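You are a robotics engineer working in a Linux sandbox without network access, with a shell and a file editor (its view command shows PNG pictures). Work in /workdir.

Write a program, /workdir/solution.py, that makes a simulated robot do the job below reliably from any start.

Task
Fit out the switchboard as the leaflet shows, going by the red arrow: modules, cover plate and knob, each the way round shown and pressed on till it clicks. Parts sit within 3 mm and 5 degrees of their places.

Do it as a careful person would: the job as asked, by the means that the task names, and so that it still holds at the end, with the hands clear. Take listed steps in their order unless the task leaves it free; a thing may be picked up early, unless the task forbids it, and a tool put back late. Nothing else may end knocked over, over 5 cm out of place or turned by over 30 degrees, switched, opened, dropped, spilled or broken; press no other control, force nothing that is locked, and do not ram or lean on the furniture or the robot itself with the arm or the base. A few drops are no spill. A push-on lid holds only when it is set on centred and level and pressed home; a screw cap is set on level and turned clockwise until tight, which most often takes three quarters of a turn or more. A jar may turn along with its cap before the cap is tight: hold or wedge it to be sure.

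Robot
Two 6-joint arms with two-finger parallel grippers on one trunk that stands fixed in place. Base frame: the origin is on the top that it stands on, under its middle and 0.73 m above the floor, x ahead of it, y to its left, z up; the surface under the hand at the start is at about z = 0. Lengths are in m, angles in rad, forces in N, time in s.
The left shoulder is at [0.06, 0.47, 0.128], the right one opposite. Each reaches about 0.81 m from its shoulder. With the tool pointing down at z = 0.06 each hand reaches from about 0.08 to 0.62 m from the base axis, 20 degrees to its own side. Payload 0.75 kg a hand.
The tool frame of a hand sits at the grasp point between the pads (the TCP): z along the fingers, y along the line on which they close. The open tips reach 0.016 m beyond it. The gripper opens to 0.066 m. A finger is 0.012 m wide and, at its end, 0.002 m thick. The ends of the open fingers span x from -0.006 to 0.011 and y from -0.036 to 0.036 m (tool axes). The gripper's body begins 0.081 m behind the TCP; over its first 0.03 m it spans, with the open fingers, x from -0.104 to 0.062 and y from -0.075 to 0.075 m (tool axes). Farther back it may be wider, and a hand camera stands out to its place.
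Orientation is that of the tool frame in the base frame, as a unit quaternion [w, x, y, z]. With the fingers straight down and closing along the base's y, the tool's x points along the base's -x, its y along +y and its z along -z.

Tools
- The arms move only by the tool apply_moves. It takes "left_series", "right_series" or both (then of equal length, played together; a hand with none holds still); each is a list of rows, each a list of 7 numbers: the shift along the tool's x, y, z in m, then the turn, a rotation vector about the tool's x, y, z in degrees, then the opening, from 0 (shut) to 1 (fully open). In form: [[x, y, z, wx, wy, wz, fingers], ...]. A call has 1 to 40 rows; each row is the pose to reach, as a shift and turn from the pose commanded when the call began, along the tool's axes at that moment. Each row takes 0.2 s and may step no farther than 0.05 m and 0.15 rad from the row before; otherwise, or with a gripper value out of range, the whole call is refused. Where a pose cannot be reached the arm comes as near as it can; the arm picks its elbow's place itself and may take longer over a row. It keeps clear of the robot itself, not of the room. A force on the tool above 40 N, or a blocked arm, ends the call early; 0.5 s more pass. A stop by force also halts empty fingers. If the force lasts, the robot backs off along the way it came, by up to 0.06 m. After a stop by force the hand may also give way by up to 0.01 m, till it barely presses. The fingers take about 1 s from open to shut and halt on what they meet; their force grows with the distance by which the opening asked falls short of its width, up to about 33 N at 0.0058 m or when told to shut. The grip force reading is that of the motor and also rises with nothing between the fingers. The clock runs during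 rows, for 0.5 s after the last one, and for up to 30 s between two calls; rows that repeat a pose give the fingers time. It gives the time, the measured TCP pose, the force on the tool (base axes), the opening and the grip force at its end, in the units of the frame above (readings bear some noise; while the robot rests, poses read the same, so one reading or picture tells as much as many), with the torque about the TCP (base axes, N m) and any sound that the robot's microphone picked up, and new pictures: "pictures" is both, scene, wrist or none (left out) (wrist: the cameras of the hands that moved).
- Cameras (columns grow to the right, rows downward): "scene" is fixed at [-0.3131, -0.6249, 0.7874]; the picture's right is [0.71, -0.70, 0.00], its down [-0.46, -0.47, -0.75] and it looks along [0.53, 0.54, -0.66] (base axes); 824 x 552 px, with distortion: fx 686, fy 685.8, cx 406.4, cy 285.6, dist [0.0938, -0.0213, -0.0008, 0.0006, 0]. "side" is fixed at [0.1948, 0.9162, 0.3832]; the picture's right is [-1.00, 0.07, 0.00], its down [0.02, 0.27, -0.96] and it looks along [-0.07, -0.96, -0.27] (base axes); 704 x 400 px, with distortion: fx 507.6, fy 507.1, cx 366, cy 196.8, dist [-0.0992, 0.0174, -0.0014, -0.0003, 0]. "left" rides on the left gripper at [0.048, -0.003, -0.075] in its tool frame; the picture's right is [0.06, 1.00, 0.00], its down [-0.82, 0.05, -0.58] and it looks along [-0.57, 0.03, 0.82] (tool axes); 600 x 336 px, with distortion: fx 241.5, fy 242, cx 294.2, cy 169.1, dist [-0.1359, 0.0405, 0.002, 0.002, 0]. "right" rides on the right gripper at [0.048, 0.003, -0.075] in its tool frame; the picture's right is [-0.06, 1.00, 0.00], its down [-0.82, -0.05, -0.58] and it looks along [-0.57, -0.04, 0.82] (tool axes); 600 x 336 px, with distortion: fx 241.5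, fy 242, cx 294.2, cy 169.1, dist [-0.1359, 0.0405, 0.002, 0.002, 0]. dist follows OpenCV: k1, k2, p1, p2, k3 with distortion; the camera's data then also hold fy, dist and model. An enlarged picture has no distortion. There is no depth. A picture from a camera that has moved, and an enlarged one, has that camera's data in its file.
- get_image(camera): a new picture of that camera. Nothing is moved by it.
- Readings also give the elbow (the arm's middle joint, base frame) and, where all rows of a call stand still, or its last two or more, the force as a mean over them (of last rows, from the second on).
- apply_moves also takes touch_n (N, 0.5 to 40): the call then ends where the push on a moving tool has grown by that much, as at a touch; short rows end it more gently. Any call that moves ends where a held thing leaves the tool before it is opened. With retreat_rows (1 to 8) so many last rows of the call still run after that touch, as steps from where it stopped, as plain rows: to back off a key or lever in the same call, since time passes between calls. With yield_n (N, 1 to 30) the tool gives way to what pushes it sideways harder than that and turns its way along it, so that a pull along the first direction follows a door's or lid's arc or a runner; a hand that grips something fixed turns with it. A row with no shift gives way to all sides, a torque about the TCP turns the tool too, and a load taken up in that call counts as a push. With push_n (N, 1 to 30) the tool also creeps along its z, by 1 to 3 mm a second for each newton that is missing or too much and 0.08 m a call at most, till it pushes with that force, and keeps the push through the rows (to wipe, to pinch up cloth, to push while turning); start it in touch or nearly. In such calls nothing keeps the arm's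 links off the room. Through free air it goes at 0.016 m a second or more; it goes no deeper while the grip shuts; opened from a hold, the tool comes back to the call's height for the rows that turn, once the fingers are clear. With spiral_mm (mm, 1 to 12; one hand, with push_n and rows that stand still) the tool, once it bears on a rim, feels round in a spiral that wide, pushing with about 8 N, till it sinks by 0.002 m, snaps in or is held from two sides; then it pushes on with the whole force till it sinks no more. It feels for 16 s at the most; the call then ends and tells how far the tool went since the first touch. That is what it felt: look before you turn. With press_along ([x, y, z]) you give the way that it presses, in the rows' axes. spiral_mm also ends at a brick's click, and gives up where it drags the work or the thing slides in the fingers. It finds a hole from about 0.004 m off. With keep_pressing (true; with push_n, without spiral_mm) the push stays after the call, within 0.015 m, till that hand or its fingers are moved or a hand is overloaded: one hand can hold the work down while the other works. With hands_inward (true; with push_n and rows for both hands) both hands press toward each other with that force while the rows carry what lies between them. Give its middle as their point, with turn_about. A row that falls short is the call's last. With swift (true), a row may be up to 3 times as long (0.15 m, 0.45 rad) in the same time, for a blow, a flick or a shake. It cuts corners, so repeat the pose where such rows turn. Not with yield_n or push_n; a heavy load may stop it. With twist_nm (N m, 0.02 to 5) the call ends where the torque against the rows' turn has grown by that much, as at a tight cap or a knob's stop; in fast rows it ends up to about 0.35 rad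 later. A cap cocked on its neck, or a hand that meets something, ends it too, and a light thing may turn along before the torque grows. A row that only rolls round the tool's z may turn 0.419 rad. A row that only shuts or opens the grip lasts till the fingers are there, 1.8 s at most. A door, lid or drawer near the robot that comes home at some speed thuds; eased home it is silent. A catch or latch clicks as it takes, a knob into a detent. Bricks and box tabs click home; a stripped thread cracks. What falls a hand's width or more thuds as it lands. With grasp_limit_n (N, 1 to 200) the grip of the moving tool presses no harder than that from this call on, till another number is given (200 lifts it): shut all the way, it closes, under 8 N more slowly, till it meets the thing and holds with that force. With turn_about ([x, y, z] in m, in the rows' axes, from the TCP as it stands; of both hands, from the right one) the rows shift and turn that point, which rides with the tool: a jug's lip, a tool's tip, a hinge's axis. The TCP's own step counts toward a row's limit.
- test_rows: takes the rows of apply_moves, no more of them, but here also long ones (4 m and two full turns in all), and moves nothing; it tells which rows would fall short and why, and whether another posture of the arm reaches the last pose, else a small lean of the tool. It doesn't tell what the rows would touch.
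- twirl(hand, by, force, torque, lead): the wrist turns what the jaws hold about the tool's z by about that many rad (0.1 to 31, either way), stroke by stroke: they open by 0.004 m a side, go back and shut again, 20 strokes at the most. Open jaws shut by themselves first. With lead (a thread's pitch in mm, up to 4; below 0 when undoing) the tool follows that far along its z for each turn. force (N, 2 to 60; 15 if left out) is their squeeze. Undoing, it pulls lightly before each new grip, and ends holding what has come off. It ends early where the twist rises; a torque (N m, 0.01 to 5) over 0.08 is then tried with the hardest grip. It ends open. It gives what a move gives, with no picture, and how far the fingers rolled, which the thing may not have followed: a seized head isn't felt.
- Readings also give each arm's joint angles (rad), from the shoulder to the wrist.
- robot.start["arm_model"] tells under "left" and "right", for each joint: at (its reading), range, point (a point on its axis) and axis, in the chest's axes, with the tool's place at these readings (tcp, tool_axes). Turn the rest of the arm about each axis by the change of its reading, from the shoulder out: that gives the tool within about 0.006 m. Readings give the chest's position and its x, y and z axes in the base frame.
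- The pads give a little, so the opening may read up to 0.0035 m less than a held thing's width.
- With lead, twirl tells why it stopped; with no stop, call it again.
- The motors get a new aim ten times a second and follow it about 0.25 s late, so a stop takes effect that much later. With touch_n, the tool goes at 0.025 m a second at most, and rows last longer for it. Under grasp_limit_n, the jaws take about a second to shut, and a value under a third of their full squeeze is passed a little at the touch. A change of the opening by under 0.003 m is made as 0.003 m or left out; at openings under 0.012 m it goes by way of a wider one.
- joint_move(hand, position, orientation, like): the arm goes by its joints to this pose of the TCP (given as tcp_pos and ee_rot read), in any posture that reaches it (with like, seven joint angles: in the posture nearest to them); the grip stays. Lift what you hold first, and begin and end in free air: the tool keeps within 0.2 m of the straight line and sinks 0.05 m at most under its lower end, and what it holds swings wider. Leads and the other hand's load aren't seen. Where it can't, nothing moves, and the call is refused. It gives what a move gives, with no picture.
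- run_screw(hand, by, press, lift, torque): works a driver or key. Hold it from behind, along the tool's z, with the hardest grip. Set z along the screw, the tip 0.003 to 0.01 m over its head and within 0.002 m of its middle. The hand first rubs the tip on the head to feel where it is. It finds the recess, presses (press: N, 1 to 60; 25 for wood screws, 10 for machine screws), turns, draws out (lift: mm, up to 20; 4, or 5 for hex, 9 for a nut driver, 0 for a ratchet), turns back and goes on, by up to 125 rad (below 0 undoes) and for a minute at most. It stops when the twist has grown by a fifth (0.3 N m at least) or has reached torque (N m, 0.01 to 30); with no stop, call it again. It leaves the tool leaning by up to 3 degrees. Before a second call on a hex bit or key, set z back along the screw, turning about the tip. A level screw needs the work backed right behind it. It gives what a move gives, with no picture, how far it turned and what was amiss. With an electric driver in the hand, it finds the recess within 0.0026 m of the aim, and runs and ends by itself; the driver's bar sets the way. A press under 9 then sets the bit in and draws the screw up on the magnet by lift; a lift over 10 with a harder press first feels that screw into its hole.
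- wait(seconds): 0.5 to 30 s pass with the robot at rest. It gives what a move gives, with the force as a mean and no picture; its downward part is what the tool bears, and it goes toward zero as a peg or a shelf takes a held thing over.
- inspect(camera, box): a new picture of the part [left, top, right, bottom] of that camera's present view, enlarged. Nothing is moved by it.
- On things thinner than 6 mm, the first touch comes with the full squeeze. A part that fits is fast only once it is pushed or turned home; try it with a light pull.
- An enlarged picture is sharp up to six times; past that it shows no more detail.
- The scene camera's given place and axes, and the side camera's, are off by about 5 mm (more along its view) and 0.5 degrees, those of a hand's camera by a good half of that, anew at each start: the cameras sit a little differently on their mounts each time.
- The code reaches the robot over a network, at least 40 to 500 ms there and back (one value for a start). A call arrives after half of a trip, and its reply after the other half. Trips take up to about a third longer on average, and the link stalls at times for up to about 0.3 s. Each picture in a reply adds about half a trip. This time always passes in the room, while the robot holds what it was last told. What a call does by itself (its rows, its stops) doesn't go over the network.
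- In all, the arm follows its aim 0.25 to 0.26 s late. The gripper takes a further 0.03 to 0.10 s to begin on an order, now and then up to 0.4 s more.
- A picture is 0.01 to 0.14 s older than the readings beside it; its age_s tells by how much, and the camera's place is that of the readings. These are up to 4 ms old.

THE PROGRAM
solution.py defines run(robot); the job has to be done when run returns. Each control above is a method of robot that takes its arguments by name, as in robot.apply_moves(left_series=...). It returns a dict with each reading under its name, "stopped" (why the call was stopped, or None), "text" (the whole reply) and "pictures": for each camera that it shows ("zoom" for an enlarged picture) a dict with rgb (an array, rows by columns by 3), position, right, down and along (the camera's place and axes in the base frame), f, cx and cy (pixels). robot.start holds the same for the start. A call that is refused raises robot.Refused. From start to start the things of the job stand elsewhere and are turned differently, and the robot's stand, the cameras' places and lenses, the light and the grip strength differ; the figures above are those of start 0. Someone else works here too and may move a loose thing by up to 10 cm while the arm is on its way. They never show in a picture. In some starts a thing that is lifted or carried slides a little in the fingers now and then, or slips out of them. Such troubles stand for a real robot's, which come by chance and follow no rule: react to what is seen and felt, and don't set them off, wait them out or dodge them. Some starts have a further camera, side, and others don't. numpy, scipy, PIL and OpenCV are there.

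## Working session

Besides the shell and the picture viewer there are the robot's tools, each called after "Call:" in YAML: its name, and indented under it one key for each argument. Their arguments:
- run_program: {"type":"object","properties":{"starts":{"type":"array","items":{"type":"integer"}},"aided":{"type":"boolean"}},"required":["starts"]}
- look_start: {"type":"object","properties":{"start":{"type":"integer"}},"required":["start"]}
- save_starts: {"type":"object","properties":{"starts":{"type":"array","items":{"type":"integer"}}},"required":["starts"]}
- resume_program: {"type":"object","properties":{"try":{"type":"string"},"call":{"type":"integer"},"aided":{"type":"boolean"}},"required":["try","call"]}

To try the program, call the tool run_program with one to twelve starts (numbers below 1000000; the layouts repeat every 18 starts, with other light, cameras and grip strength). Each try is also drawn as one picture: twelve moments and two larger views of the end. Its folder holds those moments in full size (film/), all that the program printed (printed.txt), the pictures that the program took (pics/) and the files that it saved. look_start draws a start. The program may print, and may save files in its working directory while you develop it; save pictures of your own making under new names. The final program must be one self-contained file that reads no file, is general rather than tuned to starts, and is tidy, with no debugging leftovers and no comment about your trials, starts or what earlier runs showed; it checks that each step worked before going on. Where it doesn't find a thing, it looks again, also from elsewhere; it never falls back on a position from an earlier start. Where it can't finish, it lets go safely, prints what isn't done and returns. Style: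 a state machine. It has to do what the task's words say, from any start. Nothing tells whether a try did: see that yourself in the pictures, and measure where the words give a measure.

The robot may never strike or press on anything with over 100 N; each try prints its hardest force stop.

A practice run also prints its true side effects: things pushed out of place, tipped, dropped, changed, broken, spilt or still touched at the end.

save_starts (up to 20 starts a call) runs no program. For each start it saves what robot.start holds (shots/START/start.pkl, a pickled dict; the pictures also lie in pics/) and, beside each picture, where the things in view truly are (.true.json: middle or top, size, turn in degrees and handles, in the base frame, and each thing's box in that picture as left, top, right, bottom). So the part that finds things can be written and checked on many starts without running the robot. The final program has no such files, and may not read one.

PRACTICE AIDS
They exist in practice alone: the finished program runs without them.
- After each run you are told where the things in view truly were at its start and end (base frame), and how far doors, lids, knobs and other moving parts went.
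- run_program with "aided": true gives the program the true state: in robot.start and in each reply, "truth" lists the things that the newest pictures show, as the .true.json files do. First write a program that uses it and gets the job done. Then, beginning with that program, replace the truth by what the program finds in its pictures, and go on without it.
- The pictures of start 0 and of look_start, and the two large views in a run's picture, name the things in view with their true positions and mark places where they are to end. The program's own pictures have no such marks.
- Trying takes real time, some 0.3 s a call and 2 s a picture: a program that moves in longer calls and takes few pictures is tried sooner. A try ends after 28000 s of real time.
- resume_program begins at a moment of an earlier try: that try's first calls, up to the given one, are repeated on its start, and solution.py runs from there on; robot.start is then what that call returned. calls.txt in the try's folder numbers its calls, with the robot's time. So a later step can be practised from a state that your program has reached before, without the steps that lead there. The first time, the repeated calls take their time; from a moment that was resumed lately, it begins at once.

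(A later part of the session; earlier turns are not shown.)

```bash
cd /workdir; cat src/b_shapes.py src/c_vision.py; cat dev/dbg.py dev/trace.py dev/build.py dev/load.py
```

```text
# ------------------------------------------------------------------ shapes

CORNERS = ((-1, -1), (1, -1), (1, 1), (-1, 1))


class Shape:
    """What a thing looks like: points on its edges, and boxes that hide what is behind them.

    Sizes are given in mm. The axes are those of the leaflet: x to the right, y along the arrow, z up.
    An edge's sign says whether the picture gets darker (-1) or lighter (+1) outward; 0 is any change.
    slides are the shifts along x after which it can look much the same.
    """

    def __init__(self, spacing):
        self.spacing = spacing
        self.boxes = []
        self.rows = []
        self.tags = []
        self.slides = (0,)

    def add(self, point, along, out, face, sign, weight, tag, other=(0, 0, 0), radius=0.0):
        self.rows.append([*np.multiply(point, MM), *along, *out, *face, *other, radius * MM, sign, weight])
        self.tags.append(tag)

    def line(self, start, end, out, face, sign, weight=1.0, tag="", other=(0, 0, 0), radius=0.0, inset=0.8):
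        start, end = np.array(start, float), np.array(end, float)
        length = norm(end - start)
        along = (end - start) / length
        inset = min(inset + radius, length / 3)
        for at in np.linspace(inset, length - inset, max(2, int(length / self.spacing) + 1)):
            self.add(start + along * at, along, out, face, sign, weight, tag, other, radius)

    def polygon(self, corners, sign, weight=1.0, tag=""):
        """A flat mark that faces up; its corners run anticlockwise."""
        corners = np.array(corners, float)
        face = unit(np.cross(corners[1] - corners[0], corners[2] - corners[1]))
        for start, end in zip(corners, np.roll(corners, -1, 0)):
            self.line(start, end, unit(np.cross(end - start, face)), face, sign, weight, tag)

    def rectangle(self, x, y, width, length, z, sign, weight=1.0, tag=""):
        self.polygon([(x + i * width / 2, y + j * length / 2, z) for i, j in CORNERS], sign, weight, tag)

    def circle(self, x, y, radius, z, sign, weight=1.0, tag=""):
        count = max(8, int(2 * np.pi * radius / self.spacing))
        for angle in np.arange(count) * 2 * np.pi / count:
            out = np.array([np.cos(angle), np.sin(angle), 0])
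            self.add(np.array([x, y, z]) + radius * out, np.cross(EZ, out), out, EZ, sign, weight, tag)

    def solid(self, low, high):
        self.boxes.append(np.array([low, high], float) * MM)

    def block(self, width, length, bottom, top, radius, sign, weight=1.0, tag="", skip_top=False):
        """A box with rounded edges, each of which counts where it is part of the outline."""
        low, high = np.array([-width / 2, -length / 2, bottom]), np.array([width / 2, length / 2, top])
        self.solid(low + 0.3 * radius, high - 0.3 * radius)
        axes = np.eye(3)
        for axis in range(3):
            a, b = [k for k in range(3) if k != axis]
            for i, j in itertools.product((-1, 1), repeat=2):
                if skip_top and b == 2 and j == 1:
                    continue
                start = low.copy()
                start[a], start[b] = (high if i > 0 else low)[a], (high if j > 0 else low)[b]
                end = start.copy()
                end[axis] = high[axis]
                self.line(start, end, i * axes[a], j * axes[b], sign, weight, tag, i * axes[a], radius)

    def join(self, other, place):
        """Takes in another shape, with its origin at a place (in m)."""
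        self.rows += [[*(row[:3] + place), *row[3:]] for row in other.rows]
        self.tags = list(self.tags) + list(other.tags)
        self.boxes += [box + place for box in other.boxes]
        return self.close()

    def close(self):
        table = np.array(self.rows)
        self.point, self.along, self.out, self.face, self.other = (table[:, k:k + 3] for k in range(0, 15, 3))
        self.radius, self.sign, self.weight = table[:, 15:].T
        self.tags = np.array(self.tags)
        self.low, self.high = self.point.min(axis=0), self.point.max(axis=0)
        self.middle, self.reach = (self.low + self.high) / 2, norm(self.high - self.low) / 2
        return self

    def outline(self, eye):
        """Which edge points face an eye (given in the shape's frame), where they lie and which way is out."""
        ray = unit(eye - self.point)
        front, side = dots(self.face, ray), dots(self.other, ray)
        cornered = self.other.any(axis=1)
        seen = np.where(cornered, front * side < 0, front > 0.15)
        across = unit(np.cross(self.along, ray))
        across *= np.sign(dots(across, np.where(cornered[:, None], self.face + self.other, self.out)))[:, None]
        point = self.point + self.radius[:, None] * (across - self.face - self.other)
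        return seen, point, across


def hidden(eye, points, boxes, margin=0.0):
    """Which points have one of the boxes between them and the eye."""
    blocked = np.zeros(len(points), bool)
    ray = points - eye
    ray = np.where(np.abs(ray) < 1e-9, 1e-9, ray)
    reach = 1 - (0.7 * MM + 2 * margin) / np.linalg.norm(ray, axis=1)
    for low, high in boxes:
        a, b = (low - margin - eye) / ray, (high + margin - eye) / ray
        enter, leave = np.minimum(a, b).max(axis=1), np.maximum(a, b).min(axis=1)
        blocked |= (enter < leave) & (enter < reach) & (leave > 0)
    return blocked


# ------------------------------------------------------------------ vision

DARK = 25.0
PIXEL_NOISE = 1.5


def lookup(image, uv):
    """The image's values at any array of pixel positions."""
    flat = np.asarray(uv, np.float32).reshape(-1, 2)
    count = len(flat)
    flat = np.vstack([flat, np.zeros((-count % 1024, 2), np.float32)]).reshape(-1, 1024, 2)
    values = cv2.remap(image, flat, None, cv2.INTER_LINEAR, borderMode=cv2.BORDER_REPLICATE)
    return values.reshape(-1, *image.shape[2:])[:count].reshape(*uv.shape[:-1], *image.shape[2:])


class Picture:
    """A picture with its lens. It works in the camera's frame."""

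    def __init__(self, data):
        self.rgb = np.asarray(data["rgb"])
        self.size = np.array(self.rgb.shape[1::-1])
        self.focal = np.array([data["f"], data.get("fy", data["f"])], float)
        self.centre = np.array([data["cx"], data["cy"]], float)
        self.distortion = np.array(data.get("dist", np.zeros(5)), float)
        axes = np.column_stack([data["right"], data["down"], data["along"]])
        self.read_pose = pose(Rotation.from_matrix(axes).as_matrix(), data["position"])
        self.smooth = cv2.GaussianBlur(self.rgb.astype(np.float32), (0, 0), 0.8)
        self.blind = np.zeros(self.rgb.shape[:2], np.float32)
        self.pose = self.read_pose

    def project(self, points):
        points = np.asarray(points, float)
        flat = points[..., :2] / np.maximum(points[..., 2:], 1e-3)
        if self.distortion.any():
            k1, k2, p1, p2, k3 = self.distortion
            x, y = flat[..., 0], flat[..., 1]
            r2 = np.minimum(x * x + y * y, 3.5)
            radial = 1 + r2 * (k1 + r2 * (k2 + r2 * k3))
            flat = np.stack([x * radial + 2 * p1 * x * y + p2 * (r2 + 2 * x * x),
                             y * radial + 2 * p2 * x * y + p1 * (r2 + 2 * y * y)], axis=-1)
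        return flat * self.focal + self.centre

    def rays(self, uv):
        flat = (np.asarray(uv, float).reshape(-1, 1, 2) - self.centre) / self.focal
        flat = cv2.undistortPointsIter(flat, np.eye(3), self.distortion, None, None, (cv2.TERM_CRITERIA_COUNT, 20, 0))
        return np.c_[flat.reshape(-1, 2), np.ones(len(flat))]

    def shows(self, uv, border=3):
        inside = ((uv >= border) & (uv < self.size - 1 - border)).all(axis=-1)
        return inside & (lookup(self.blind, uv) < 0.5)

    def explain(self, shape, T):
        """Marks the edges of a known thing as blind, so that they are not taken for another's."""
        T = inv(self.pose) @ T
        edges = Edges(self, shape, T)
        ends = [self.project(move(T, edges.local + k * shape.spacing * MM * edges.along)) for k in (-0.6, 0.6)]
        width = 2 + int(2 * MM * self.focal[0] / max(T[2, 3], 0.1))
        cv2.polylines(self.blind, np.stack(ends, axis=1).round().astype(np.int32), False, 1.0, width)

    def colours(self, points):
        return lookup(self.smooth, self.project(points))


class Edges:
    """The edge points of a shape that a picture shows when the shape has the pose T in its camera's frame."""

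    def __init__(self, picture, shape, T, others=(), limit=None):
        eye = inv(T)[:3, 3]
        seen, point, across = shape.outline(eye)
        index = np.flatnonzero(seen)
        index = index[~hidden(eye, point[index], shape.boxes)]
        facing = len(index)
        points = move(T, point[index])
        clear = (points[:, 2] > 0.02) & picture.shows(picture.project(points)) if len(index) else np.zeros(0, bool)
        for other, place in others:
            back = inv(place)
            clear &= ~hidden(back[:3, 3], move(back, points), other.boxes, 1.2 * MM)
        index = index[clear]
        self.share = len(index) / max(facing, 1)
        if limit and len(index) > limit:
            index = index[np.linspace(0, len(index) - 1, limit).astype(int)]
        self.index, self.local, self.across = index, point[index], across[index]
        self.along, self.sign, self.weight = shape.along[index], shape.sign[index], shape.weight[index]
        self.picture = picture

    def __len__(self):
        return len(self.index)

    def image(self, T):
        """Their pixels and outward normals."""
        uv, ahead, outside = (self.picture.project(move(T, self.local + step))
                              for step in (0, self.along * 1e-4, self.across * 1e-4))
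        normal = unit(ahead - uv)[:, ::-1] * [1, -1]
        return uv, normal * np.sign(dots(normal, outside - uv))[:, None]

    def measure(self, T, reach):
        """How far along its normal the picture's edge lies from each point, and how strong it is."""
        uv, normal = self.image(T)
        steps = np.arange(-np.ceil(reach) - 4, np.ceil(reach) + 4.01, 0.5)
        line = uv[:, None] + steps[:, None] * normal[:, None]
        aside = normal[:, None, ::-1] * [1, -1]
        profile = sum(lookup(self.picture.smooth, line + k * aside) for k in (-1.5, 0, 1.5)) / 3
        change = gaussian_filter1d(profile, 1.4, axis=1, order=1) * 7
        change /= gaussian_filter1d(profile, 8, axis=1).mean(axis=2, keepdims=True) + DARK
        response = np.where(self.sign[:, None] == 0, np.sqrt((change ** 2).mean(axis=2)),
                            change.mean(axis=2) * self.sign[:, None])
        peak = np.zeros(response.shape, bool)
        peak[:, 1:-1] = (response[:, 1:-1] >= response[:, :-2]) & (response[:, 1:-1] > response[:, 2:])
        peak &= (np.abs(steps) <= reach) & (response > 0)
        merit = np.where(peak, np.sqrt(np.abs(response)) * np.exp(-0.5 * (steps / (0.7 * reach)) ** 2), 0)
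        rows, best = np.arange(len(uv)), np.clip(merit.argmax(axis=1), 1, len(steps) - 2)
        before, at, after = (response[rows, best + k] for k in (-1, 0, 1))
        offset = steps[best] + 0.5 * np.clip(0.5 * (after - before) / np.maximum(2 * at - before - after, 1e-6), -1, 1)
        found = merit.max(axis=1) > 0
        return uv, normal, np.where(found, offset, 0), np.where(found, at, 0)

    def jacobian(self, T, uv, normal):
        arms = self.local @ T[:3, :3].T
        points = arms + T[:3, 3]
        linear = np.stack([dots(self.picture.project(points + 1e-5 * axis) - uv, normal) / 1e-5
                           for axis in np.eye(3)], axis=1)
        return np.c_[linear, np.cross(arms, linear)]


def stiffness(shifts, turns, axes=None):
    """How firmly a pose is held: the inverse variances for these spreads (mm, degrees) along the axes."""
    spread = np.r_[np.multiply(shifts, MM) * np.ones(3), np.multiply(turns, DEG) * np.ones(3)]
    frame = np.kron(np.eye(2), np.eye(3) if axes is None else axes)
    return frame @ np.diag(spread ** -2.0) @ frame.T


class Fit:
    """A shape's pose in a picture's camera frame, refined until its edges lie on those of the picture.

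    quality is the share of its edge points that found an edge, and seen the share of them in view.
    """

    def __init__(self, picture, shape, T, hold, reaches, others=(), limit=400):
        self.pose, self.quality, self.seen = T, 0.0, 0.0
        self.tags, self.hits, self.weights = np.array([]), np.array([]), np.array([])
        for reach in reaches:
            edges = Edges(picture, shape, self.pose, others, limit)
            if len(edges) < 8:
                return
            width = max(2.0, reach * MM * picture.focal[0] / np.median(move(self.pose, edges.local)[:, 2]))
            uv, normal, offsets, strengths = edges.measure(self.pose, width)
            rows = edges.jacobian(self.pose, uv, normal)
            trust = np.clip((strengths - 0.03) / 0.15, 0, 1)
            left = offsets
            for scale in (0.6, 0.4, 0.3, 0.25, 0.25):
                weighed = rows.T * (edges.weight * trust / (1 + (left / (scale * width)) ** 2) ** 2) / PIXEL_NOISE ** 2
                step = np.linalg.solve(weighed @ rows + hold, weighed @ offsets + hold @ gap(self.pose, T))
                left = offsets - rows @ step
            self.pose = nudge(self.pose, step)
        self.tags, self.weights = shape.tags[edges.index], edges.weight
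        self.hits = trust * np.exp(-(left / (0.6 * width)) ** 2)
        self.quality = float(np.average(self.hits, weights=self.weights))
        self.seen = edges.share

    def share(self, tag):
        """The quality of the edges with this tag; None if hardly any of them are in view."""
        chosen = self.tags == tag
        return float(self.hits[chosen].mean()) if chosen.sum() >= 6 else None


class Plan:
    """A picture redrawn on a plane, with how strong an edge of each direction is at each place."""

    WAYS = 16

    def __init__(self, picture, plane, half, step):
        self.plane, self.step, self.middle = inv(picture.pose) @ plane, step, int(half / step)
        size = 2 * self.middle + 1
        axis = (np.arange(2 * size) - size + 0.5) * step / 2
        points = move(self.plane, np.stack([*np.meshgrid(axis, axis), np.zeros((2 * size, 2 * size))], axis=-1))
        uv = picture.project(points)
        visible = picture.shows(uv) & (points[..., 2] > 0.02)
        self.visible = cv2.erode(visible.astype(np.uint8), np.ones((5, 5), np.uint8))[::2, ::2] > 0
        level = cv2.GaussianBlur(np.log(lookup(picture.smooth, uv) + DARK), (0, 0), 1.0)
        level = cv2.resize(level, (size, size), interpolation=cv2.INTER_AREA)
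        right, down = (cv2.Sobel(level, cv2.CV_32F, *way, scale=0.25) for way in ((1, 0), (0, 1)))
        signed, unsigned = [], []
        for angle in np.arange(self.WAYS) * 2 * np.pi / self.WAYS:
            cos, sin = float(np.cos(angle)), float(np.sin(angle))
            change, askew = right * cos + down * sin, np.sqrt(((down * cos - right * sin) ** 2).mean(axis=-1))
            signed.append(self.spread(change.mean(axis=-1) - askew))
            unsigned.append(self.spread(np.sqrt((change ** 2).mean(axis=-1)) - askew))
        self.maps = {1: signed, 0: unsigned, -1: signed[self.WAYS // 2:] + signed[:self.WAYS // 2]}

    def spread(self, response):
        response = np.tanh(np.maximum(response, 0) / 0.15)
        response = 0.5 * response + 0.5 * cv2.dilate(response, np.ones((3, 3), np.uint8))
        return np.where(self.visible, response, np.float32(0.25))

    def project(self, points):
        back = inv(self.plane)
        eye, rays = back[:3, 3], points @ back[:3, :3].T
        return (eye - rays * eye[2] / rays[..., 2:])[..., :2] / self.step + self.middle

    def shows(self, uv):
        return np.ones(len(uv), bool)

    def sweep(self, shape, poses, half, count, taken=()):
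        """Slides the shape over the plane in each of the poses (camera's frame). Returns scores and poses."""
        span = int(half / self.step)
        size, room = 2 * span + 1, self.middle - span
        best, chosen = np.zeros((size, size), np.float32), np.zeros((size, size), int)
        for number, T in enumerate(poses):
            edges = Edges(self, shape, T, limit=90)
            if len(edges) < 8:
                continue
            uv, normal = edges.image(T)
            corners = np.clip(np.round(uv).astype(int) - span, 0, 2 * room)
            ways = np.round(np.arctan2(normal[:, 1], normal[:, 0]) * self.WAYS / (2 * np.pi)).astype(int) % self.WAYS
            score = np.zeros_like(best)
            for (u, v), way, sign, weight in zip(corners, ways, edges.sign, edges.weight / edges.weight.sum()):
                score = cv2.scaleAdd(self.maps[sign][way][v:v + size, u:u + size], weight, score)
            chosen[score > best] = number
            best = np.maximum(best, score)
        for point in taken:
            u, v = self.project(point) - room
            cv2.circle(best, (int(u), int(v)), int(15 * MM / self.step), 0, -1)
        finds = []
        while len(finds) < count and best.max() > 0.3:
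            v, u = np.unravel_index(best.argmax(), best.shape)
            offset = self.plane[:3, :2] @ [u - span, v - span] * self.step
            finds.append((float(best[v, u]), moved(poses[chosen[v, u]], offset)))
            cv2.circle(best, (int(u), int(v)), 5, 0, -1)
        return finds

import pickle
from PIL import Image
np.set_printoptions(suppress=True,linewidth=200,precision=2)
COUNT=[0]
def draw(pic,items,name='d',scale=1):
    im=np.clip(255*(pic.rgb/255.)**0.7,0,255).astype(np.uint8)
    for it in items:
        shape,T=it[:2]; e=Edges(pic,shape,T,it[2] if len(it)>2 else ())
        if len(e)==0: continue
        uv,n=e.image(T)
        for u,s in zip(uv,e.sign):
            cv2.circle(im,tuple((u*16).astype(int)),14,{1:(255,255,0),-1:(255,0,255),0:(0,255,255)}[int(s)],-1,cv2.LINE_AA,4)
    COUNT[0]+=1
    Image.fromarray(im).save('d%03d_%s.jpg'%(COUNT[0],name),quality=88)
def fmt(tw): return 'mm %s deg %s'%((tw[:3]/MM).round(2),(tw[3:]/DEG).round(2))
def extra(r): return [l for l in r['text'].split('\n') if not l.startswith(('left_','right_','chest','time','left joints','right joints','truth'))]

import time, traceback, os
T0=time.time()
def mm(v): return np.round(np.asarray(v)/MM,1)
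def ls(v,n=1): return str(np.round(np.asarray(v,float),n).tolist()).replace(', ',' ')
def wrapm(cls,name,after=None,before=None):
    f=getattr(cls,name)
    @functools.wraps(f)
    def g(self,*a,**k):
        b=before(self,*a,**k) if before else None
        r=f(self,*a,**k)
        if after: after(self,r,b,*a,**k)
        return r
    setattr(cls,name,g)
CALLS=[0]; LAST={}; DROP=[None]
class Counting:
    def __init__(s,r): s.r=r; s.start=r.start; s.Refused=r.Refused
    def __getattr__(s,n):
        def f(**k):
            CALLS[0]+=1; out=getattr(s.r,n)(**k)
            if n!='test_rows':
                e=[l for l in extra(out) if not l.startswith('stops so') and (n=='apply_moves' or l.startswith('heard'))]
                if e: log('   !',str(e)[:150])
            if out.get('truth'): LAST['truth']=out['truth']
            return out
        return f
LOGF=open('trace.txt','w')
def log(*a): print(*a,file=LOGF,flush=True)
def desc(T): return '%s y%d t%d'%(ls(T[:3,3]/MM),round(heading(T[:3,0])/DEG),round(tilt(T)/DEG))
_fa=find_again
def find_again(picture,shape,T,half,others=()):
    f=_fa(picture,shape,T,half,others); name=([k for k,v in SHAPES.items() if v is shape]+['assembly'])[0]
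    draw(picture,[(shape,f.pose,[(o,inv(picture.pose)@P) for o,P in others])],name)
    g=gap(T,picture.pose@f.pose); log('   see',COUNT[0],name,'q%.2f v%.2f'%(f.quality,f.seen),ls(g[:3]/MM),ls(g[3:]/DEG)); return f
_s=search
def search(picture,kind,place,half,rests,*a,**k):
    t=time.time(); r=_s(picture,kind,place,half,rests,*a,**k)
    if r or half<0.05 or abs(half-0.11)<1e-6 or len(rests)>10:
        draw(picture,[(SHAPES[kind],inv(picture.pose)@T) for q,T in r[:3]],'search_'+kind)
        log('   search',COUNT[0],kind,'z%d n%d %.0fs'%(place[2]/MM,len(rests),time.time()-t),' | '.join('%.2f %s'%(q,desc(T)) for q,T in r[:4]))
    return r
def before_collect(j,view,kinds,how):
    if how=='anyhow':
        p=view[0]; s=p.smooth; p.smooth=None
        pickle.dump((view,list(kinds),j.base,j.assembly,j.floor,j.loose,LAST.get('truth')),open('lost%04d.pkl'%CALLS[0],'wb')); p.smooth=s
wrapm(Job,'collect',None,before_collect)
def rel(job):
    st=job.step; seat=job.move.goal; P=inv(seat)@job.arm.pose@job.move.held@shift(z=job.part.shape.low[2])
    return '%s %s F%s'%(ls(mm(P[:3,3]-(0,0,st.entry+job.part.shape.low[2]))),ls(rotvec(P[:3,:3])/DEG),ls(job.arm.force,0))
JOB=[]
def after_desc(a,r,b,T,learn=0):
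    j=JOB[0]
    log('   descend',learn,rel(j) if j.holds() else ls(gap(T,a.pose)[:3]/MM))
wrapm(Arm,'descend',after_desc)
wrapm(Arm,'sink',lambda a,r,b,T: log('   sink',rel(JOB[0])))
wrapm(Arm,'push',lambda a,r,b,T,F: log('   push',F,ls(mm(gap(T,a.pose)[:3])),ls(a.force,0)))
wrapm(Arm,'grip',lambda a,r,b,w: log('   grip',mm(w),mm(a.width)))
wrapm(Arm,'settle',lambda a,r,b,T,*x: log('   settle',ls(gap(T,a.pose)[:3]/MM),ls(a.force,0)))
wrapm(Arm,'clears_robot',lambda a,r,b,*x: r or log('   blocked by robot'))
wrapm(Job,'off_seat',lambda j,r,b: log('   off',None if r is None else ls(r[:3]/MM)+ls(r[3:]/DEG)))
wrapm(Planner,'plan',lambda p,r,b,part,*x: log('   plan %s %.1fs'%(p.arm.side,time.time()-b),r and '%s w%d/%d z%s x%s'%('seat' if r.seats else 'bench '+desc(r.goal),r.width/MM,r.opening/MM,ls((part.pose@inv(r.held))[:3,2],2),ls((part.pose@inv(r.held))[:3,0]))),lambda *a: time.time())
RNG=np.random.default_rng(); _drive=Arm.drive
def drive(a,order,speed=0.2,rest=1):
    j=JOB[0]
    if DROP[0] is not None and j.holds() and a is j.arm and j.move and j.part in j.loose:
        length=norm(gap(a.forward(a.order)[0],a.forward(order)[0])[:3])/speed+0.5
        if DROP[0]<length:
            _drive(a,a.order+(order-a.order)*DROP[0]/length,speed,0); DROP[0]=None
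            log('   DROP',j.part.kind,desc(inv(j.base)@a.pose@j.move.held))
            a.opening=j.move.width+0.012
            try: _drive(a,a.order+(order-a.order)*0.05,speed,1)
            except Trouble: pass
            a.opening=0; _drive(a,a.order); raise Trouble('test drop')
        DROP[0]-=length
    _drive(a,order,speed,rest)
Arm.drive=drive
def truth(robot,job):
    r=robot.get_image(camera='scene'); CALLS[0]+=1
    for t in r.get('truth',[]):
        if job.steps and job.step.kind in t['name'].replace('regulator knob','knob'): log('   truth',t['centre'],t['yaw'],t['tilt'])
def run(robot):
    import sys,types
    m=types.ModuleType(Job.__module__); m.__dict__.update(globals()); sys.modules[Job.__module__]=m
    job = Job(Counting(robot)); JOB.append(job)
    state = job.get_ready; armed=set(); notes=[]
    if ONLY: job.steps=[s for i,s in enumerate(job.steps) if i in ONLY]
    if RESUME:
        saved=pickle.load(open(RESUME,'rb')); name=saved.pop('state'); heard=saved.pop('heard'); vars(job).update(saved); job.robot=Listener(Counting(robot)); job.robot.heard=heard
        for a in job.arms: a.robot=job.robot
        state=getattr(job,name)
    globals()['print']=lambda *a,**k: __import__('builtins').print(*a,**{'file':LOGF,**k})
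    while state:
        name=state.__name__
        log('%s %s call %d t %.0f'%(name,job.steps[0].kind if job.steps else '',CALLS[0],time.time()-T0))
        if name in ('choose','insert','press','recover','survey') and time.time()-T0<LIMIT:
            d=dict(vars(job)); d.pop('robot'); d['state']=name; d['heard']=job.robot.heard
            keep=[(a.robot,a.lens.smooth) for a in job.arms]; sm=job.scene.smooth; job.scene.smooth=None
            for a in job.arms: a.robot=None; a.lens.smooth=None; a.reply={}
            pickle.dump(d,open('job%04d.pkl'%CALLS[0],'wb')); job.scene.smooth=sm
            for a,r in zip(job.arms,keep): a.robot,a.lens.smooth=r
        if name=='insert' and job.step not in armed:
            armed.add(job.step); DROP[0]=RNG.uniform(*DROP_AT) if RNG.random()<DROPS.get(job.step.kind,DROPS.get('*',0)) else None
        if name=='press': DROP[0]=None
        if name=='take_nearest' and FALLEN_FIRST:
            f=[p for p in job.candidates() if not upright(p.pose) or p.middle[1]>0.37]
            if f: job.part=f[0]; state=job.approach
        if time.time()-T0>LIMIT: notes.append('TIME'); break
        try:
            state = state()
        except (Trouble, robot.Refused) as trouble:
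            log('TROUBLE',trouble,[ '%s:%d'%(f.name,f.lineno) for f in traceback.extract_tb(trouble.__traceback__) if f.name not in('g','drive')][1:])
            job.trouble, state = trouble, job.recover
            notes.append('%s:%s'%(job.step.kind if job.steps else '','slip' if 'left the tool' in str(trouble) else str(trouble)[:34])); truth(robot,job)
    __import__('builtins').print('real %.0f s'%(time.time()-T0),'left',len(job.steps),dict(job.robot.heard),notes)
import sys,glob,os
files=sorted(glob.glob('/workdir/src/[%s]_*.py'%sys.argv[1]))+['/workdir/dev/'+f for f in sys.argv[2:] if f.endswith('.py')]
text=''.join(open(f).read() for f in files)
if 'trace.py' in sys.argv: text+='\nRESUME=None;ONLY=None;DROPS={};DROP_AT=(1,12);FALLEN_FIRST=False;LIMIT=2400\n'+''.join(a+'\n' for a in sys.argv[2:] if '=' in a)
open('/workdir/solution.py','w').write(text)
compile(text,'s','exec')
import sys,types,pickle,glob,numpy as np
def load(which='a-h',extra=('dbg.py',)):
    text=''.join(open(f).read() for f in sorted(glob.glob('/workdir/src/[%s]_*.py'%which))+['/workdir/dev/'+e for e in extra])
    m=types.ModuleType('<run_path>'); sys.modules['<run_path>']=m
    exec(compile(text,'all','exec'),m.__dict__); return m
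def job(m,path):
    d=pickle.load(open(path,'rb')); j=m.Job.__new__(m.Job); vars(j).update(d); return j
```

```bash
cd /workdir; grep -v -E '^   (see|settle|push|descend|grip|sink)' runs/018_start0/trace.txt | cut -c1-200
```

```text
get_ready switch call 0 t 0
find_base switch call 6 t 4
   search 1 base z4 n1 1s 0.90 [184.7 13.5 61.2] y-90 t1
survey switch call 23 t 25
   search 6 switch z4 n1 0s 0.95 [315.9 245.0 33.1] y-90 t1 | 0.95 [230.7 245.3 33.1] y-90 t0 | 0.92 [230.4 185.0 33.2] y-90 t1
   search 7 switch z4 n1 1s 0.95 [231.0 245.7 32.8] y-90 t0 | 0.94 [316.3 245.5 32.7] y-90 t0
   search 8 switch z4 n7 1s 0.95 [316.3 245.6 32.6] y-90 t1 | 0.92 [230.7 185.4 32.8] y-90 t1 | 0.89 [381.7 192.9 9.9] y-179 t115 | 0.88 [380.8 191.8 10.9] y-179 t115
choose switch call 32 t 37
take_nearest switch call 32 t 37
   plan left 0.7s bench [371.3 446.4 13.0] y30 t83 w35/49 z[-0.0 0.0 -1.0] x[1.0 0.0 -0.0]
   search 9 switch z0 n8 1s 0.78 [379.5 192.3 9.8] y0 t115 | 0.78 [379.5 192.3 9.8] y180 t115 | 0.78 [379.5 192.3 9.8] y180 t115
grasp switch call 39 t 44
   plan left 0.6s bench [348.7 433.4 13.0] y30 t83 w35/49 z[-0.0 0.01 -1.0] x[1.0 0.0 0.0]
set_down switch call 51 t 51
choose switch call 63 t 68
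take_nearest switch call 63 t 68
   plan left 0.1s bench [420.0 509.9 30.5] y120 t0 w45/58 z[0.44 0.24 -0.87] x[0.7 0.4 0.5]
   blocked by robot
   search 14 switch z0 n8 1s 0.76 [350.3 432.4 10.2] y174 t83 | 0.76 [350.3 432.4 10.2] y174 t83 | 0.76 [350.3 432.5 10.2] y174 t83 | 0.76 [350.3 432.5 10.2] y174 t83
grasp switch call 70 t 74
   plan left 0.6s bench [420.0 509.9 30.5] y-60 t0 w45/58 z[0.42 0.28 -0.86] x[0.8 0.3 0.5]
set_down switch call 82 t 84
choose switch call 92 t 95
take_nearest switch call 92 t 95
   plan left 0.1s seat w45/58 z[0.01 0.0 -1.0] x[-0.5 0.9 0.0]
   search 19 switch z0 n1 0s 0.78 [420.4 511.1 29.5] y119 t0
grasp switch call 96 t 98
   plan left 0.3s seat w45/58 z[0.0 0.0 -1.0] x[0.5 -0.9 0.0]
insert switch call 108 t 106
   DROP switch [-330.4 238.4 87.5] y134 t1
   ! ['heard: thud']
TROUBLE test drop ['insert:1593', 'travel:1261', 'go:748']
   truth [0.184, 0.005, 0.032] -90.0 0
   truth [0.424, 0.333, 0.017] 44.0 0
   truth [0.314, 0.245, 0.021] -90.0 0
   truth [0.229, 0.185, 0.021] -90.0 0
   truth [0.229, 0.245, 0.021] -90.0 0
   truth [0.481, 0.0, 0.133] -90.0 0
recover switch call 113 t 112
test drop
lose switch call 116 t 114
survey switch call 116 t 114
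   search 23 switch z4 n46 5s 0.80 [422.6 332.3 29.0] y44 t1 | 0.80 [422.6 332.2 29.0] y44 t1 | 0.80 [422.6 332.3 29.0] y44 t1 | 0.73 [423.8 333.0 27.7] y43 t18
choose switch call 120 t 122
take_nearest switch call 120 t 122
approach switch call 120 t 122
   plan left 0.1s seat w45/58 z[0.0 -0.0 -1.0] x[0.0 1.0 0.0]
   search 24 switch z3 n1 0s 0.95 [229.3 183.2 33.8] y-90 t0
grasp switch call 125 t 127
   plan left 0.4s seat w45/58 z[0.0 0.0 -1.0] x[0.0 1.0 0.0]
insert switch call 138 t 136
press switch call 169 t 164
   off [0.1 -0.1 1.4][-0.6 -0.2 -0.2]
   ! ['heard: snap']
   off [0.1 -0.0 0.2][-0.6 -0.3 -0.4]
choose switch call 189 t 180
take_nearest switch call 189 t 181
approach switch call 189 t 181
   plan left 0.2s seat w45/58 z[0.0 -0.0 -1.0] x[0.0 1.0 0.0]
   search 34 switch z3 n1 0s 0.91 [229.4 243.6 34.1] y-90 t0
grasp switch call 195 t 184
   plan left 0.4s seat w45/58 z[0.0 0.0 -1.0] x[0.0 1.0 0.0]
insert switch call 205 t 192
   DROP switch [-34.5 37.7 54.6] y0 t1
TROUBLE test drop ['insert:1596', 'descend:771']
   truth [0.184, 0.005, 0.032] -90.0 0
   truth [0.424, 0.333, 0.017] 44.0 0
   truth [0.314, 0.245, 0.021] -90.0 0
   truth [0.221, 0.062, 0.059] -90.0 0
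   truth [0.221, 0.039, 0.06] -91.0 0
   truth [0.481, 0.0, 0.133] -90.0 0
recover switch call 214 t 200
test drop
press switch call 217 t 202
   off [-0.3 0.2 1.3][-0.6 -0.2 -0.6]
   ! ['heard: snap']
   off [0.1 -0.1 0.2][-0.7 -0.2 -0.5]
choose switch call 236 t 218
take_nearest switch call 236 t 218
approach switch call 236 t 218
   plan left 0.2s seat w45/58 z[0.0 -0.0 -1.0] x[0.0 1.0 0.0]
   search 42 switch z2 n1 0s 0.93 [314.4 243.7 33.7] y-90 t0
grasp switch call 242 t 224
   plan left 0.4s seat w45/58 z[0.0 0.0 -1.0] x[0.0 1.0 0.0]
insert switch call 254 t 232
   DROP switch [-9.2 38.9 63.0] y0 t0
TROUBLE test drop ['insert:1593', 'travel:1261', 'go:748']
   truth [0.184, 0.005, 0.032] -90.0 0
   truth [0.424, 0.333, 0.017] 44.0 0
   truth [0.222, 0.018, 0.074] -89.0 17
   truth [0.221, 0.061, 0.059] -90.0 0
   truth [0.221, 0.039, 0.059] -91.0 0
   truth [0.481, 0.0, 0.133] -90.0 0
recover switch call 260 t 238
test drop
press switch call 263 t 241
   off None
the switch is not in its seat
lose switch call 267 t 243
survey switch call 267 t 243
   search 48 switch z4 n46 3s 
   search 49 switch z26 n46 4s 
   search 50 switch z41 n46 4s 0.65 [221.4 13.1 64.2] y145 t109 | 0.64 [221.4 13.2 64.3] y36 t109
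   search 51 switch z59 n46 3s 0.77 [221.6 23.7 82.9] y-92 t59 | 0.77 [220.8 17.6 75.7] y69 t108 | 0.72 [221.6 18.0 85.7] y-90 t8
   search 52 switch z71 n46 4s 0.78 [221.6 23.5 82.2] y-92 t59
choose switch call 272 t 263
take_nearest switch call 272 t 263
   plan left 0.1s seat w45/58 z[0.03 -0.6 -0.8] x[0.0 0.8 -0.6]
   search 54 switch z58 n8 1s 
   search 56 switch z58 n8 1s 
choose switch call 282 t 275
take_nearest switch call 282 t 276
approach switch call 282 t 276
   plan left 0.2s seat w45/58 z[-0.0 0.0 -1.0] x[-0.7 -0.7 -0.0]
   search 57 switch z-1 n1 0s 0.94 [423.8 331.8 29.2] y43 t0
grasp switch call 287 t 280
   plan left 0.5s seat w45/58 z[0.0 0.0 -1.0] x[-0.7 -0.7 0.0]
insert switch call 297 t 287
   ! ['heard: snap']
   ! ['stopped in row 6 (left hand): the force on the tool passed its limit at 44 N (the readings are from after the stop); the commanded pose is now the m
TROUBLE stopped in row 6 (left hand): the force on the tool passed its limit at 44 N (the readings are from after the stop); the commanded pose is now the measured one ['insert:1602', 'descend:774']
   truth [0.184, 0.005, 0.032] -90.0 0
   truth [0.22, 0.02, 0.096] -90.0 8
   truth [0.221, 0.016, 0.059] -90.0 0
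   truth [0.221, 0.061, 0.059] -91.0 0
   truth [0.221, 0.039, 0.059] -91.0 0
   truth [0.481, 0.0, 0.133] -90.0 0
recover switch call 325 t 325
stopped in row 6 (left hand): the force on the tool passed its limit at 44 N (the readings are from after the stop); the commanded pose is now the measured one
set_down switch call 327 t 327
choose switch call 339 t 340
take_nearest switch call 339 t 340
   plan left 0.1s seat w45/58 z[0.0 0.0 -1.0] x[-1.0 0.0 0.0]
   search 65 switch z-8 n1 0s 0.93 [356.6 438.8 29.7] y0 t0
grasp switch call 343 t 342
   plan left 0.4s seat w45/58 z[0.0 0.0 -1.0] x[-1.0 -0.0 0.0]
insert switch call 353 t 347
press switch call 384 t 380
   off None
the switch is not in its seat
lose switch call 388 t 382
survey switch call 388 t 382
   search 75 switch z4 n46 4s 
   search 76 switch z26 n46 5s 
   search 77 switch z41 n46 5s 0.70 [225.0 -6.1 77.5] y156 t73
   search 78 switch z59 n46 4s 0.68 [224.5 -4.7 78.9] y167 t77
   search 79 switch z71 n46 3s 0.65 [223.8 1.9 83.8] y-46 t98
   search 80 switch z4 n46 5s 
   search 81 switch z26 n46 7s 
   search 82 switch z41 n46 4s 0.65 [111.3 128.0 77.4] y-59 t44
   search 83 switch z59 n46 4s 0.64 [108.2 117.3 87.8] y-88 t44 | 0.64 [103.7 114.8 90.3] y-53 t43
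   search 84 switch z71 n46 6s 0.70 [95.8 101.5 103.3] y128 t42 | 0.65 [99.1 105.4 101.0] y69 t36
choose switch call 395 t 439
take_nearest switch call 395 t 439
   plan left 0.2s bench [420.0 509.9 30.5] y120 t0 w45/58 z[0.29 0.44 -0.85] x[-0.4 0.9 0.3]
   search 86 switch z53 n8 1s 
   search 88 switch z53 n8 1s 0.67 [226.4 3.4 64.2] y-21 t101
choose switch call 405 t 454
take_nearest switch call 405 t 455
   plan right 0.4s bench [373.0 -440.1 13.0] y0 t83 w33/47 z[0.04 -0.18 -0.98] x[1.0 0.2 0.0]
   blocked by robot
   search 90 switch z48 n8 1s 
   search 92 switch z48 n8 1s 
choose switch call 417 t 467
survey switch call 417 t 467
   search 94 switch z4 n46 3s 
   search 95 switch z26 n46 4s 
   search 96 switch z41 n46 3s 
   search 97 switch z59 n46 3s 
   search 98 switch z71 n46 4s 
   search 99 switch z4 n46 4s 
   search 100 switch z26 n46 4s 
   search 101 switch z41 n46 4s 0.66 [342.0 -99.0 74.2] y-15 t33
   search 102 switch z59 n46 4s 0.65 [106.1 118.6 86.6] y88 t44
   search 103 switch z71 n46 4s 
choose switch call 425 t 516
take_nearest switch call 425 t 516
   plan left 0.1s seat w45/58 z[-0.08 -0.58 -0.81] x[0.5 -0.7 0.5]
   blocked by robot
   search 105 switch z70 n8 1s 
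   search 107 switch z70 n8 1s 
choose switch call 437 t 534
survey switch call 437 t 534
   search 109 switch z4 n46 3s 
   search 110 switch z26 n46 4s 
   search 111 switch z41 n46 4s 
   search 112 switch z59 n46 4s 
   search 113 switch z71 n46 4s 
   search 114 switch z4 n46 5s 
   search 115 switch z26 n46 5s 
   search 116 switch z41 n46 8s 
   search 117 switch z59 n46 9s 0.65 [106.5 118.8 86.4] y82 t44
   search 118 switch z71 n46 6s 
choose switch call 444 t 600
take_nearest switch call 444 t 600
   plan right 0.2s seat w45/58 z[-0.36 -0.11 -0.93] x[0.9 -0.2 -0.3]
   search 119 switch z41 n8 1s 
   search 120 switch z41 n8 1s 
choose switch call 453 t 615
take_nearest switch call 453 t 615
   plan left 0.1s seat w45/58 z[0.02 -0.5 -0.86] x[-0.1 -0.9 0.5]
   search 122 switch z57 n8 1s 0.65 [124.3 148.3 74.9] y1 t70
grasp switch call 459 t 622
   plan left 0.5s bench [360.0 439.9 30.5] y0 t0 w21/35 z[0.09 -0.5 -0.86] x[0.0 0.9 -0.5]
choose switch call 465 t 627
take_nearest switch call 465 t 627
   plan left 0.2s bench [360.0 439.9 30.5] y0 t0 w21/35 z[0.09 -0.5 -0.86] x[0.0 0.9 -0.5]
   search 125 switch z47 n8 1s 
   search 127 switch z47 n8 1s 
choose switch call 475 t 634
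survey switch call 475 t 634
   search 129 switch z4 n7 2s 0.65 [236.7 299.4 31.0] y-1 t58
choose switch call 513 t 683
take_nearest switch call 513 t 683
   plan left 0.1s bench [420.0 509.9 30.5] y30 t0 w21/35 z[-0.03 0.17 -0.98] x[0.0 1.0 0.2]
   search 130 switch z0 n8 1s 
   search 131 switch z0 n8 1s 
choose switch call 522 t 690
survey switch call 522 t 690
   search 133 switch z4 n7 1s 0.63 [325.1 299.0 30.9] y180 t79
choose switch call 548 t 726
take_nearest switch call 548 t 727
   plan left 0.2s bench [420.0 509.9 30.5] y0 t0 w21/35 z[0.05 0.5 -0.86] x[-0.0 0.9 0.5]
   search 134 switch z5 n8 1s 
   search 135 switch z5 n8 1s 
choose switch call 556 t 734
survey switch call 556 t 734
   search 137 switch z4 n7 1s 0.64 [138.7 169.1 16.0] y23 t88
choose switch call 574 t 765
take_nearest switch call 574 t 765
   plan left 0.3s bench [366.5 451.2 13.0] y60 t83 w45/58 z[0.08 -0.0 -1.0] x[0.0 1.0 -0.0]
   search 139 switch z2 n8 1s 0.63 [151.0 176.7 17.5] y113 t92
grasp switch call 580 t 770
   plan left 0.6s bench [360.0 439.9 30.5] y0 t0 w45/58 z[0.77 -0.06 -0.64] x[-0.6 -0.0 -0.8]
choose switch call 586 t 776
take_nearest switch call 586 t 776
   plan left 0.2s bench [360.0 439.9 30.5] y0 t0 w45/58 z[0.77 -0.06 -0.64] x[-0.6 -0.0 -0.8]
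   search 141 switch z4 n8 1s 
   search 142 switch z4 n8 2s 
choose switch call 594 t 783
survey switch call 594 t 783
   search 144 switch z4 n7 1s 0.66 [138.7 169.0 16.1] y19 t88
choose switch call 612 t 815
take_nearest switch call 612 t 815
   plan left 0.3s bench [366.5 451.2 13.0] y60 t83 w45/58 z[0.08 -0.0 -1.0] x[0.0 1.0 -0.0]
   search 146 switch z3 n8 1s 
   search 148 switch z3 n8 1s 0.63 [128.3 176.4 14.3] y-74 t88
choose switch call 623 t 824
take_nearest switch call 623 t 824
   plan left 0.2s bench [360.0 439.9 30.5] y30 t0 w45/58 z[-0.69 -0.08 -0.72] x[0.7 -0.1 -0.7]
   search 149 switch z0 n8 1s 0.63 [137.3 165.8 20.4] y-109 t98
grasp switch call 628 t 827
   blocked by robot
   blocked by robot
   plan left 1.7s bench [371.3 446.4 13.0] y30 t83 w45/58 z[-0.04 0.0 -1.0] x[0.0 1.0 -0.0]
choose switch call 638 t 834
take_nearest switch call 638 t 834
   plan left 0.5s bench [371.3 446.4 13.0] y30 t83 w45/58 z[0.14 0.01 -0.99] x[-0.1 1.0 -0.0]
   search 153 switch z9 n8 1s 
   search 155 switch z9 n8 1s 0.72 [140.0 166.7 20.5] y123 t99 | 0.63 [128.7 176.6 14.5] y-57 t87
choose switch call 648 t 842
take_nearest switch call 648 t 842
   plan left 0.5s bench [348.7 433.4 13.0] y30 t83 w45/58 z[0.1 0.0 -0.99] x[-0.0 1.0 -0.0]
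   search 157 switch z7 n8 1s 
   search 159 switch z7 n8 1s 0.73 [139.7 166.5 19.7] y-59 t100 | 0.64 [128.5 176.9 15.4] y-55 t87
choose switch call 658 t 852
take_nearest switch call 658 t 852
   plan left 0.3s bench [371.3 446.4 13.0] y30 t83 w45/58 z[0.1 0.0 -1.0] x[-0.0 1.0 -0.0]
   search 161 switch z6 n8 1s 0.68 [138.4 166.4 21.8] y-128 t103
grasp switch call 663 t 856
   plan left 0.9s bench [421.1 511.9 31.6] y60 t10 w35/49 z[-0.15 -0.69 -0.71] x[0.1 -0.7 0.7]
TROUBLE a pose is out of reach ['grasp:1544', 'settle:757', 'go:746', 'reach:709']
   truth [0.184, 0.004, 0.032] -90.0 0
   truth [0.223, 0.014, 0.085] -113.0 83
   truth [0.221, 0.016, 0.059] -90.0 0
   truth [0.221, 0.061, 0.059] -91.0 0
   truth [0.221, 0.038, 0.059] -91.0 0
   truth [0.481, 0.0, 0.133] -90.0 0
recover switch call 673 t 865
a pose is out of reach
choose switch call 676 t 868
survey switch call 676 t 868
   search 166 switch z4 n46 4s 
   search 167 switch z26 n46 4s 
   search 168 switch z41 n46 4s 
   search 169 switch z59 n46 3s 
   search 170 switch z71 n46 3s 
   search 172 switch z4 n46 7s 
   search 173 switch z26 n46 8s 
   search 174 switch z41 n46 6s 0.63 [196.7 -165.5 66.7] y0 t89
   search 175 switch z59 n46 6s 0.64 [193.0 -165.2 85.6] y0 t89 | 0.64 [199.7 -165.3 83.4] y-1 t89
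   search 176 switch z71 n46 5s 0.63 [198.7 -165.1 96.4] y179 t89 | 0.63 [198.3 -165.1 94.3] y1 t89 | 0.63 [200.1 -165.2 90.3] y-178 t89 | 0.63 [197.5 -165.1 94.6] y-179 t89
choose switch call 822 t 1093
take_nearest switch call 822 t 1093
   plan right 0.2s bench [420.0 -510.1 30.5] y0 t0 w21/35 z[-0.17 0.6 -0.78] x[0.1 0.8 0.6]
   blocked by robot
   search 177 switch z61 n8 1s 
   blocked by robot
   search 178 switch z61 n8 2s 
choose switch call 832 t 1109
survey switch call 832 t 1109
   search 179 switch z4 n7 1s 0.67 [395.5 38.5 15.0] y12 t123
choose switch call 841 t 1129
take_nearest switch call 841 t 1129
   plan left 0.1s None
   plan right 0.1s None
   blocked by robot
   search 180 switch z1 n8 1s 
   search 181 switch z1 n8 2s 
choose switch call 853 t 1143
survey switch call 853 t 1143
   search 184 switch z4 n46 5s 
   search 185 switch z26 n46 4s 
   search 186 switch z41 n46 4s 
   search 187 switch z59 n46 5s 
   search 188 switch z71 n46 5s 
   search 190 switch z4 n46 6s 
   search 191 switch z26 n46 5s 
   search 192 switch z41 n46 5s 
   search 193 switch z59 n46 5s 
   search 194 switch z71 n46 5s 
   search 195 switch z4 n46 7s 
   search 196 switch z26 n46 5s 0.64 [41.5 -33.8 50.2] y101 t103
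   search 197 switch z41 n46 6s 0.68 [80.9 -86.4 70.1] y127 t72 | 0.66 [80.6 -72.3 70.6] y-23 t72 | 0.65 [81.2 -57.7 68.1] y142 t73 | 0.64 [83.1 -84.3 63.1] y84 t72
   search 198 switch z59 n46 5s 0.69 [80.4 -85.1 71.5] y161 t72 | 0.67 [80.5 -72.8 71.0] y-24 t72 | 0.66 [77.1 -77.1 81.1] y82 t70 | 0.66 [80.0 -114.3 73.0] y-35 t72
   search 199 switch z71 n46 5s 0.65 [74.0 -75.8 91.0] y153 t68
choose switch call 1002 t 1396
```

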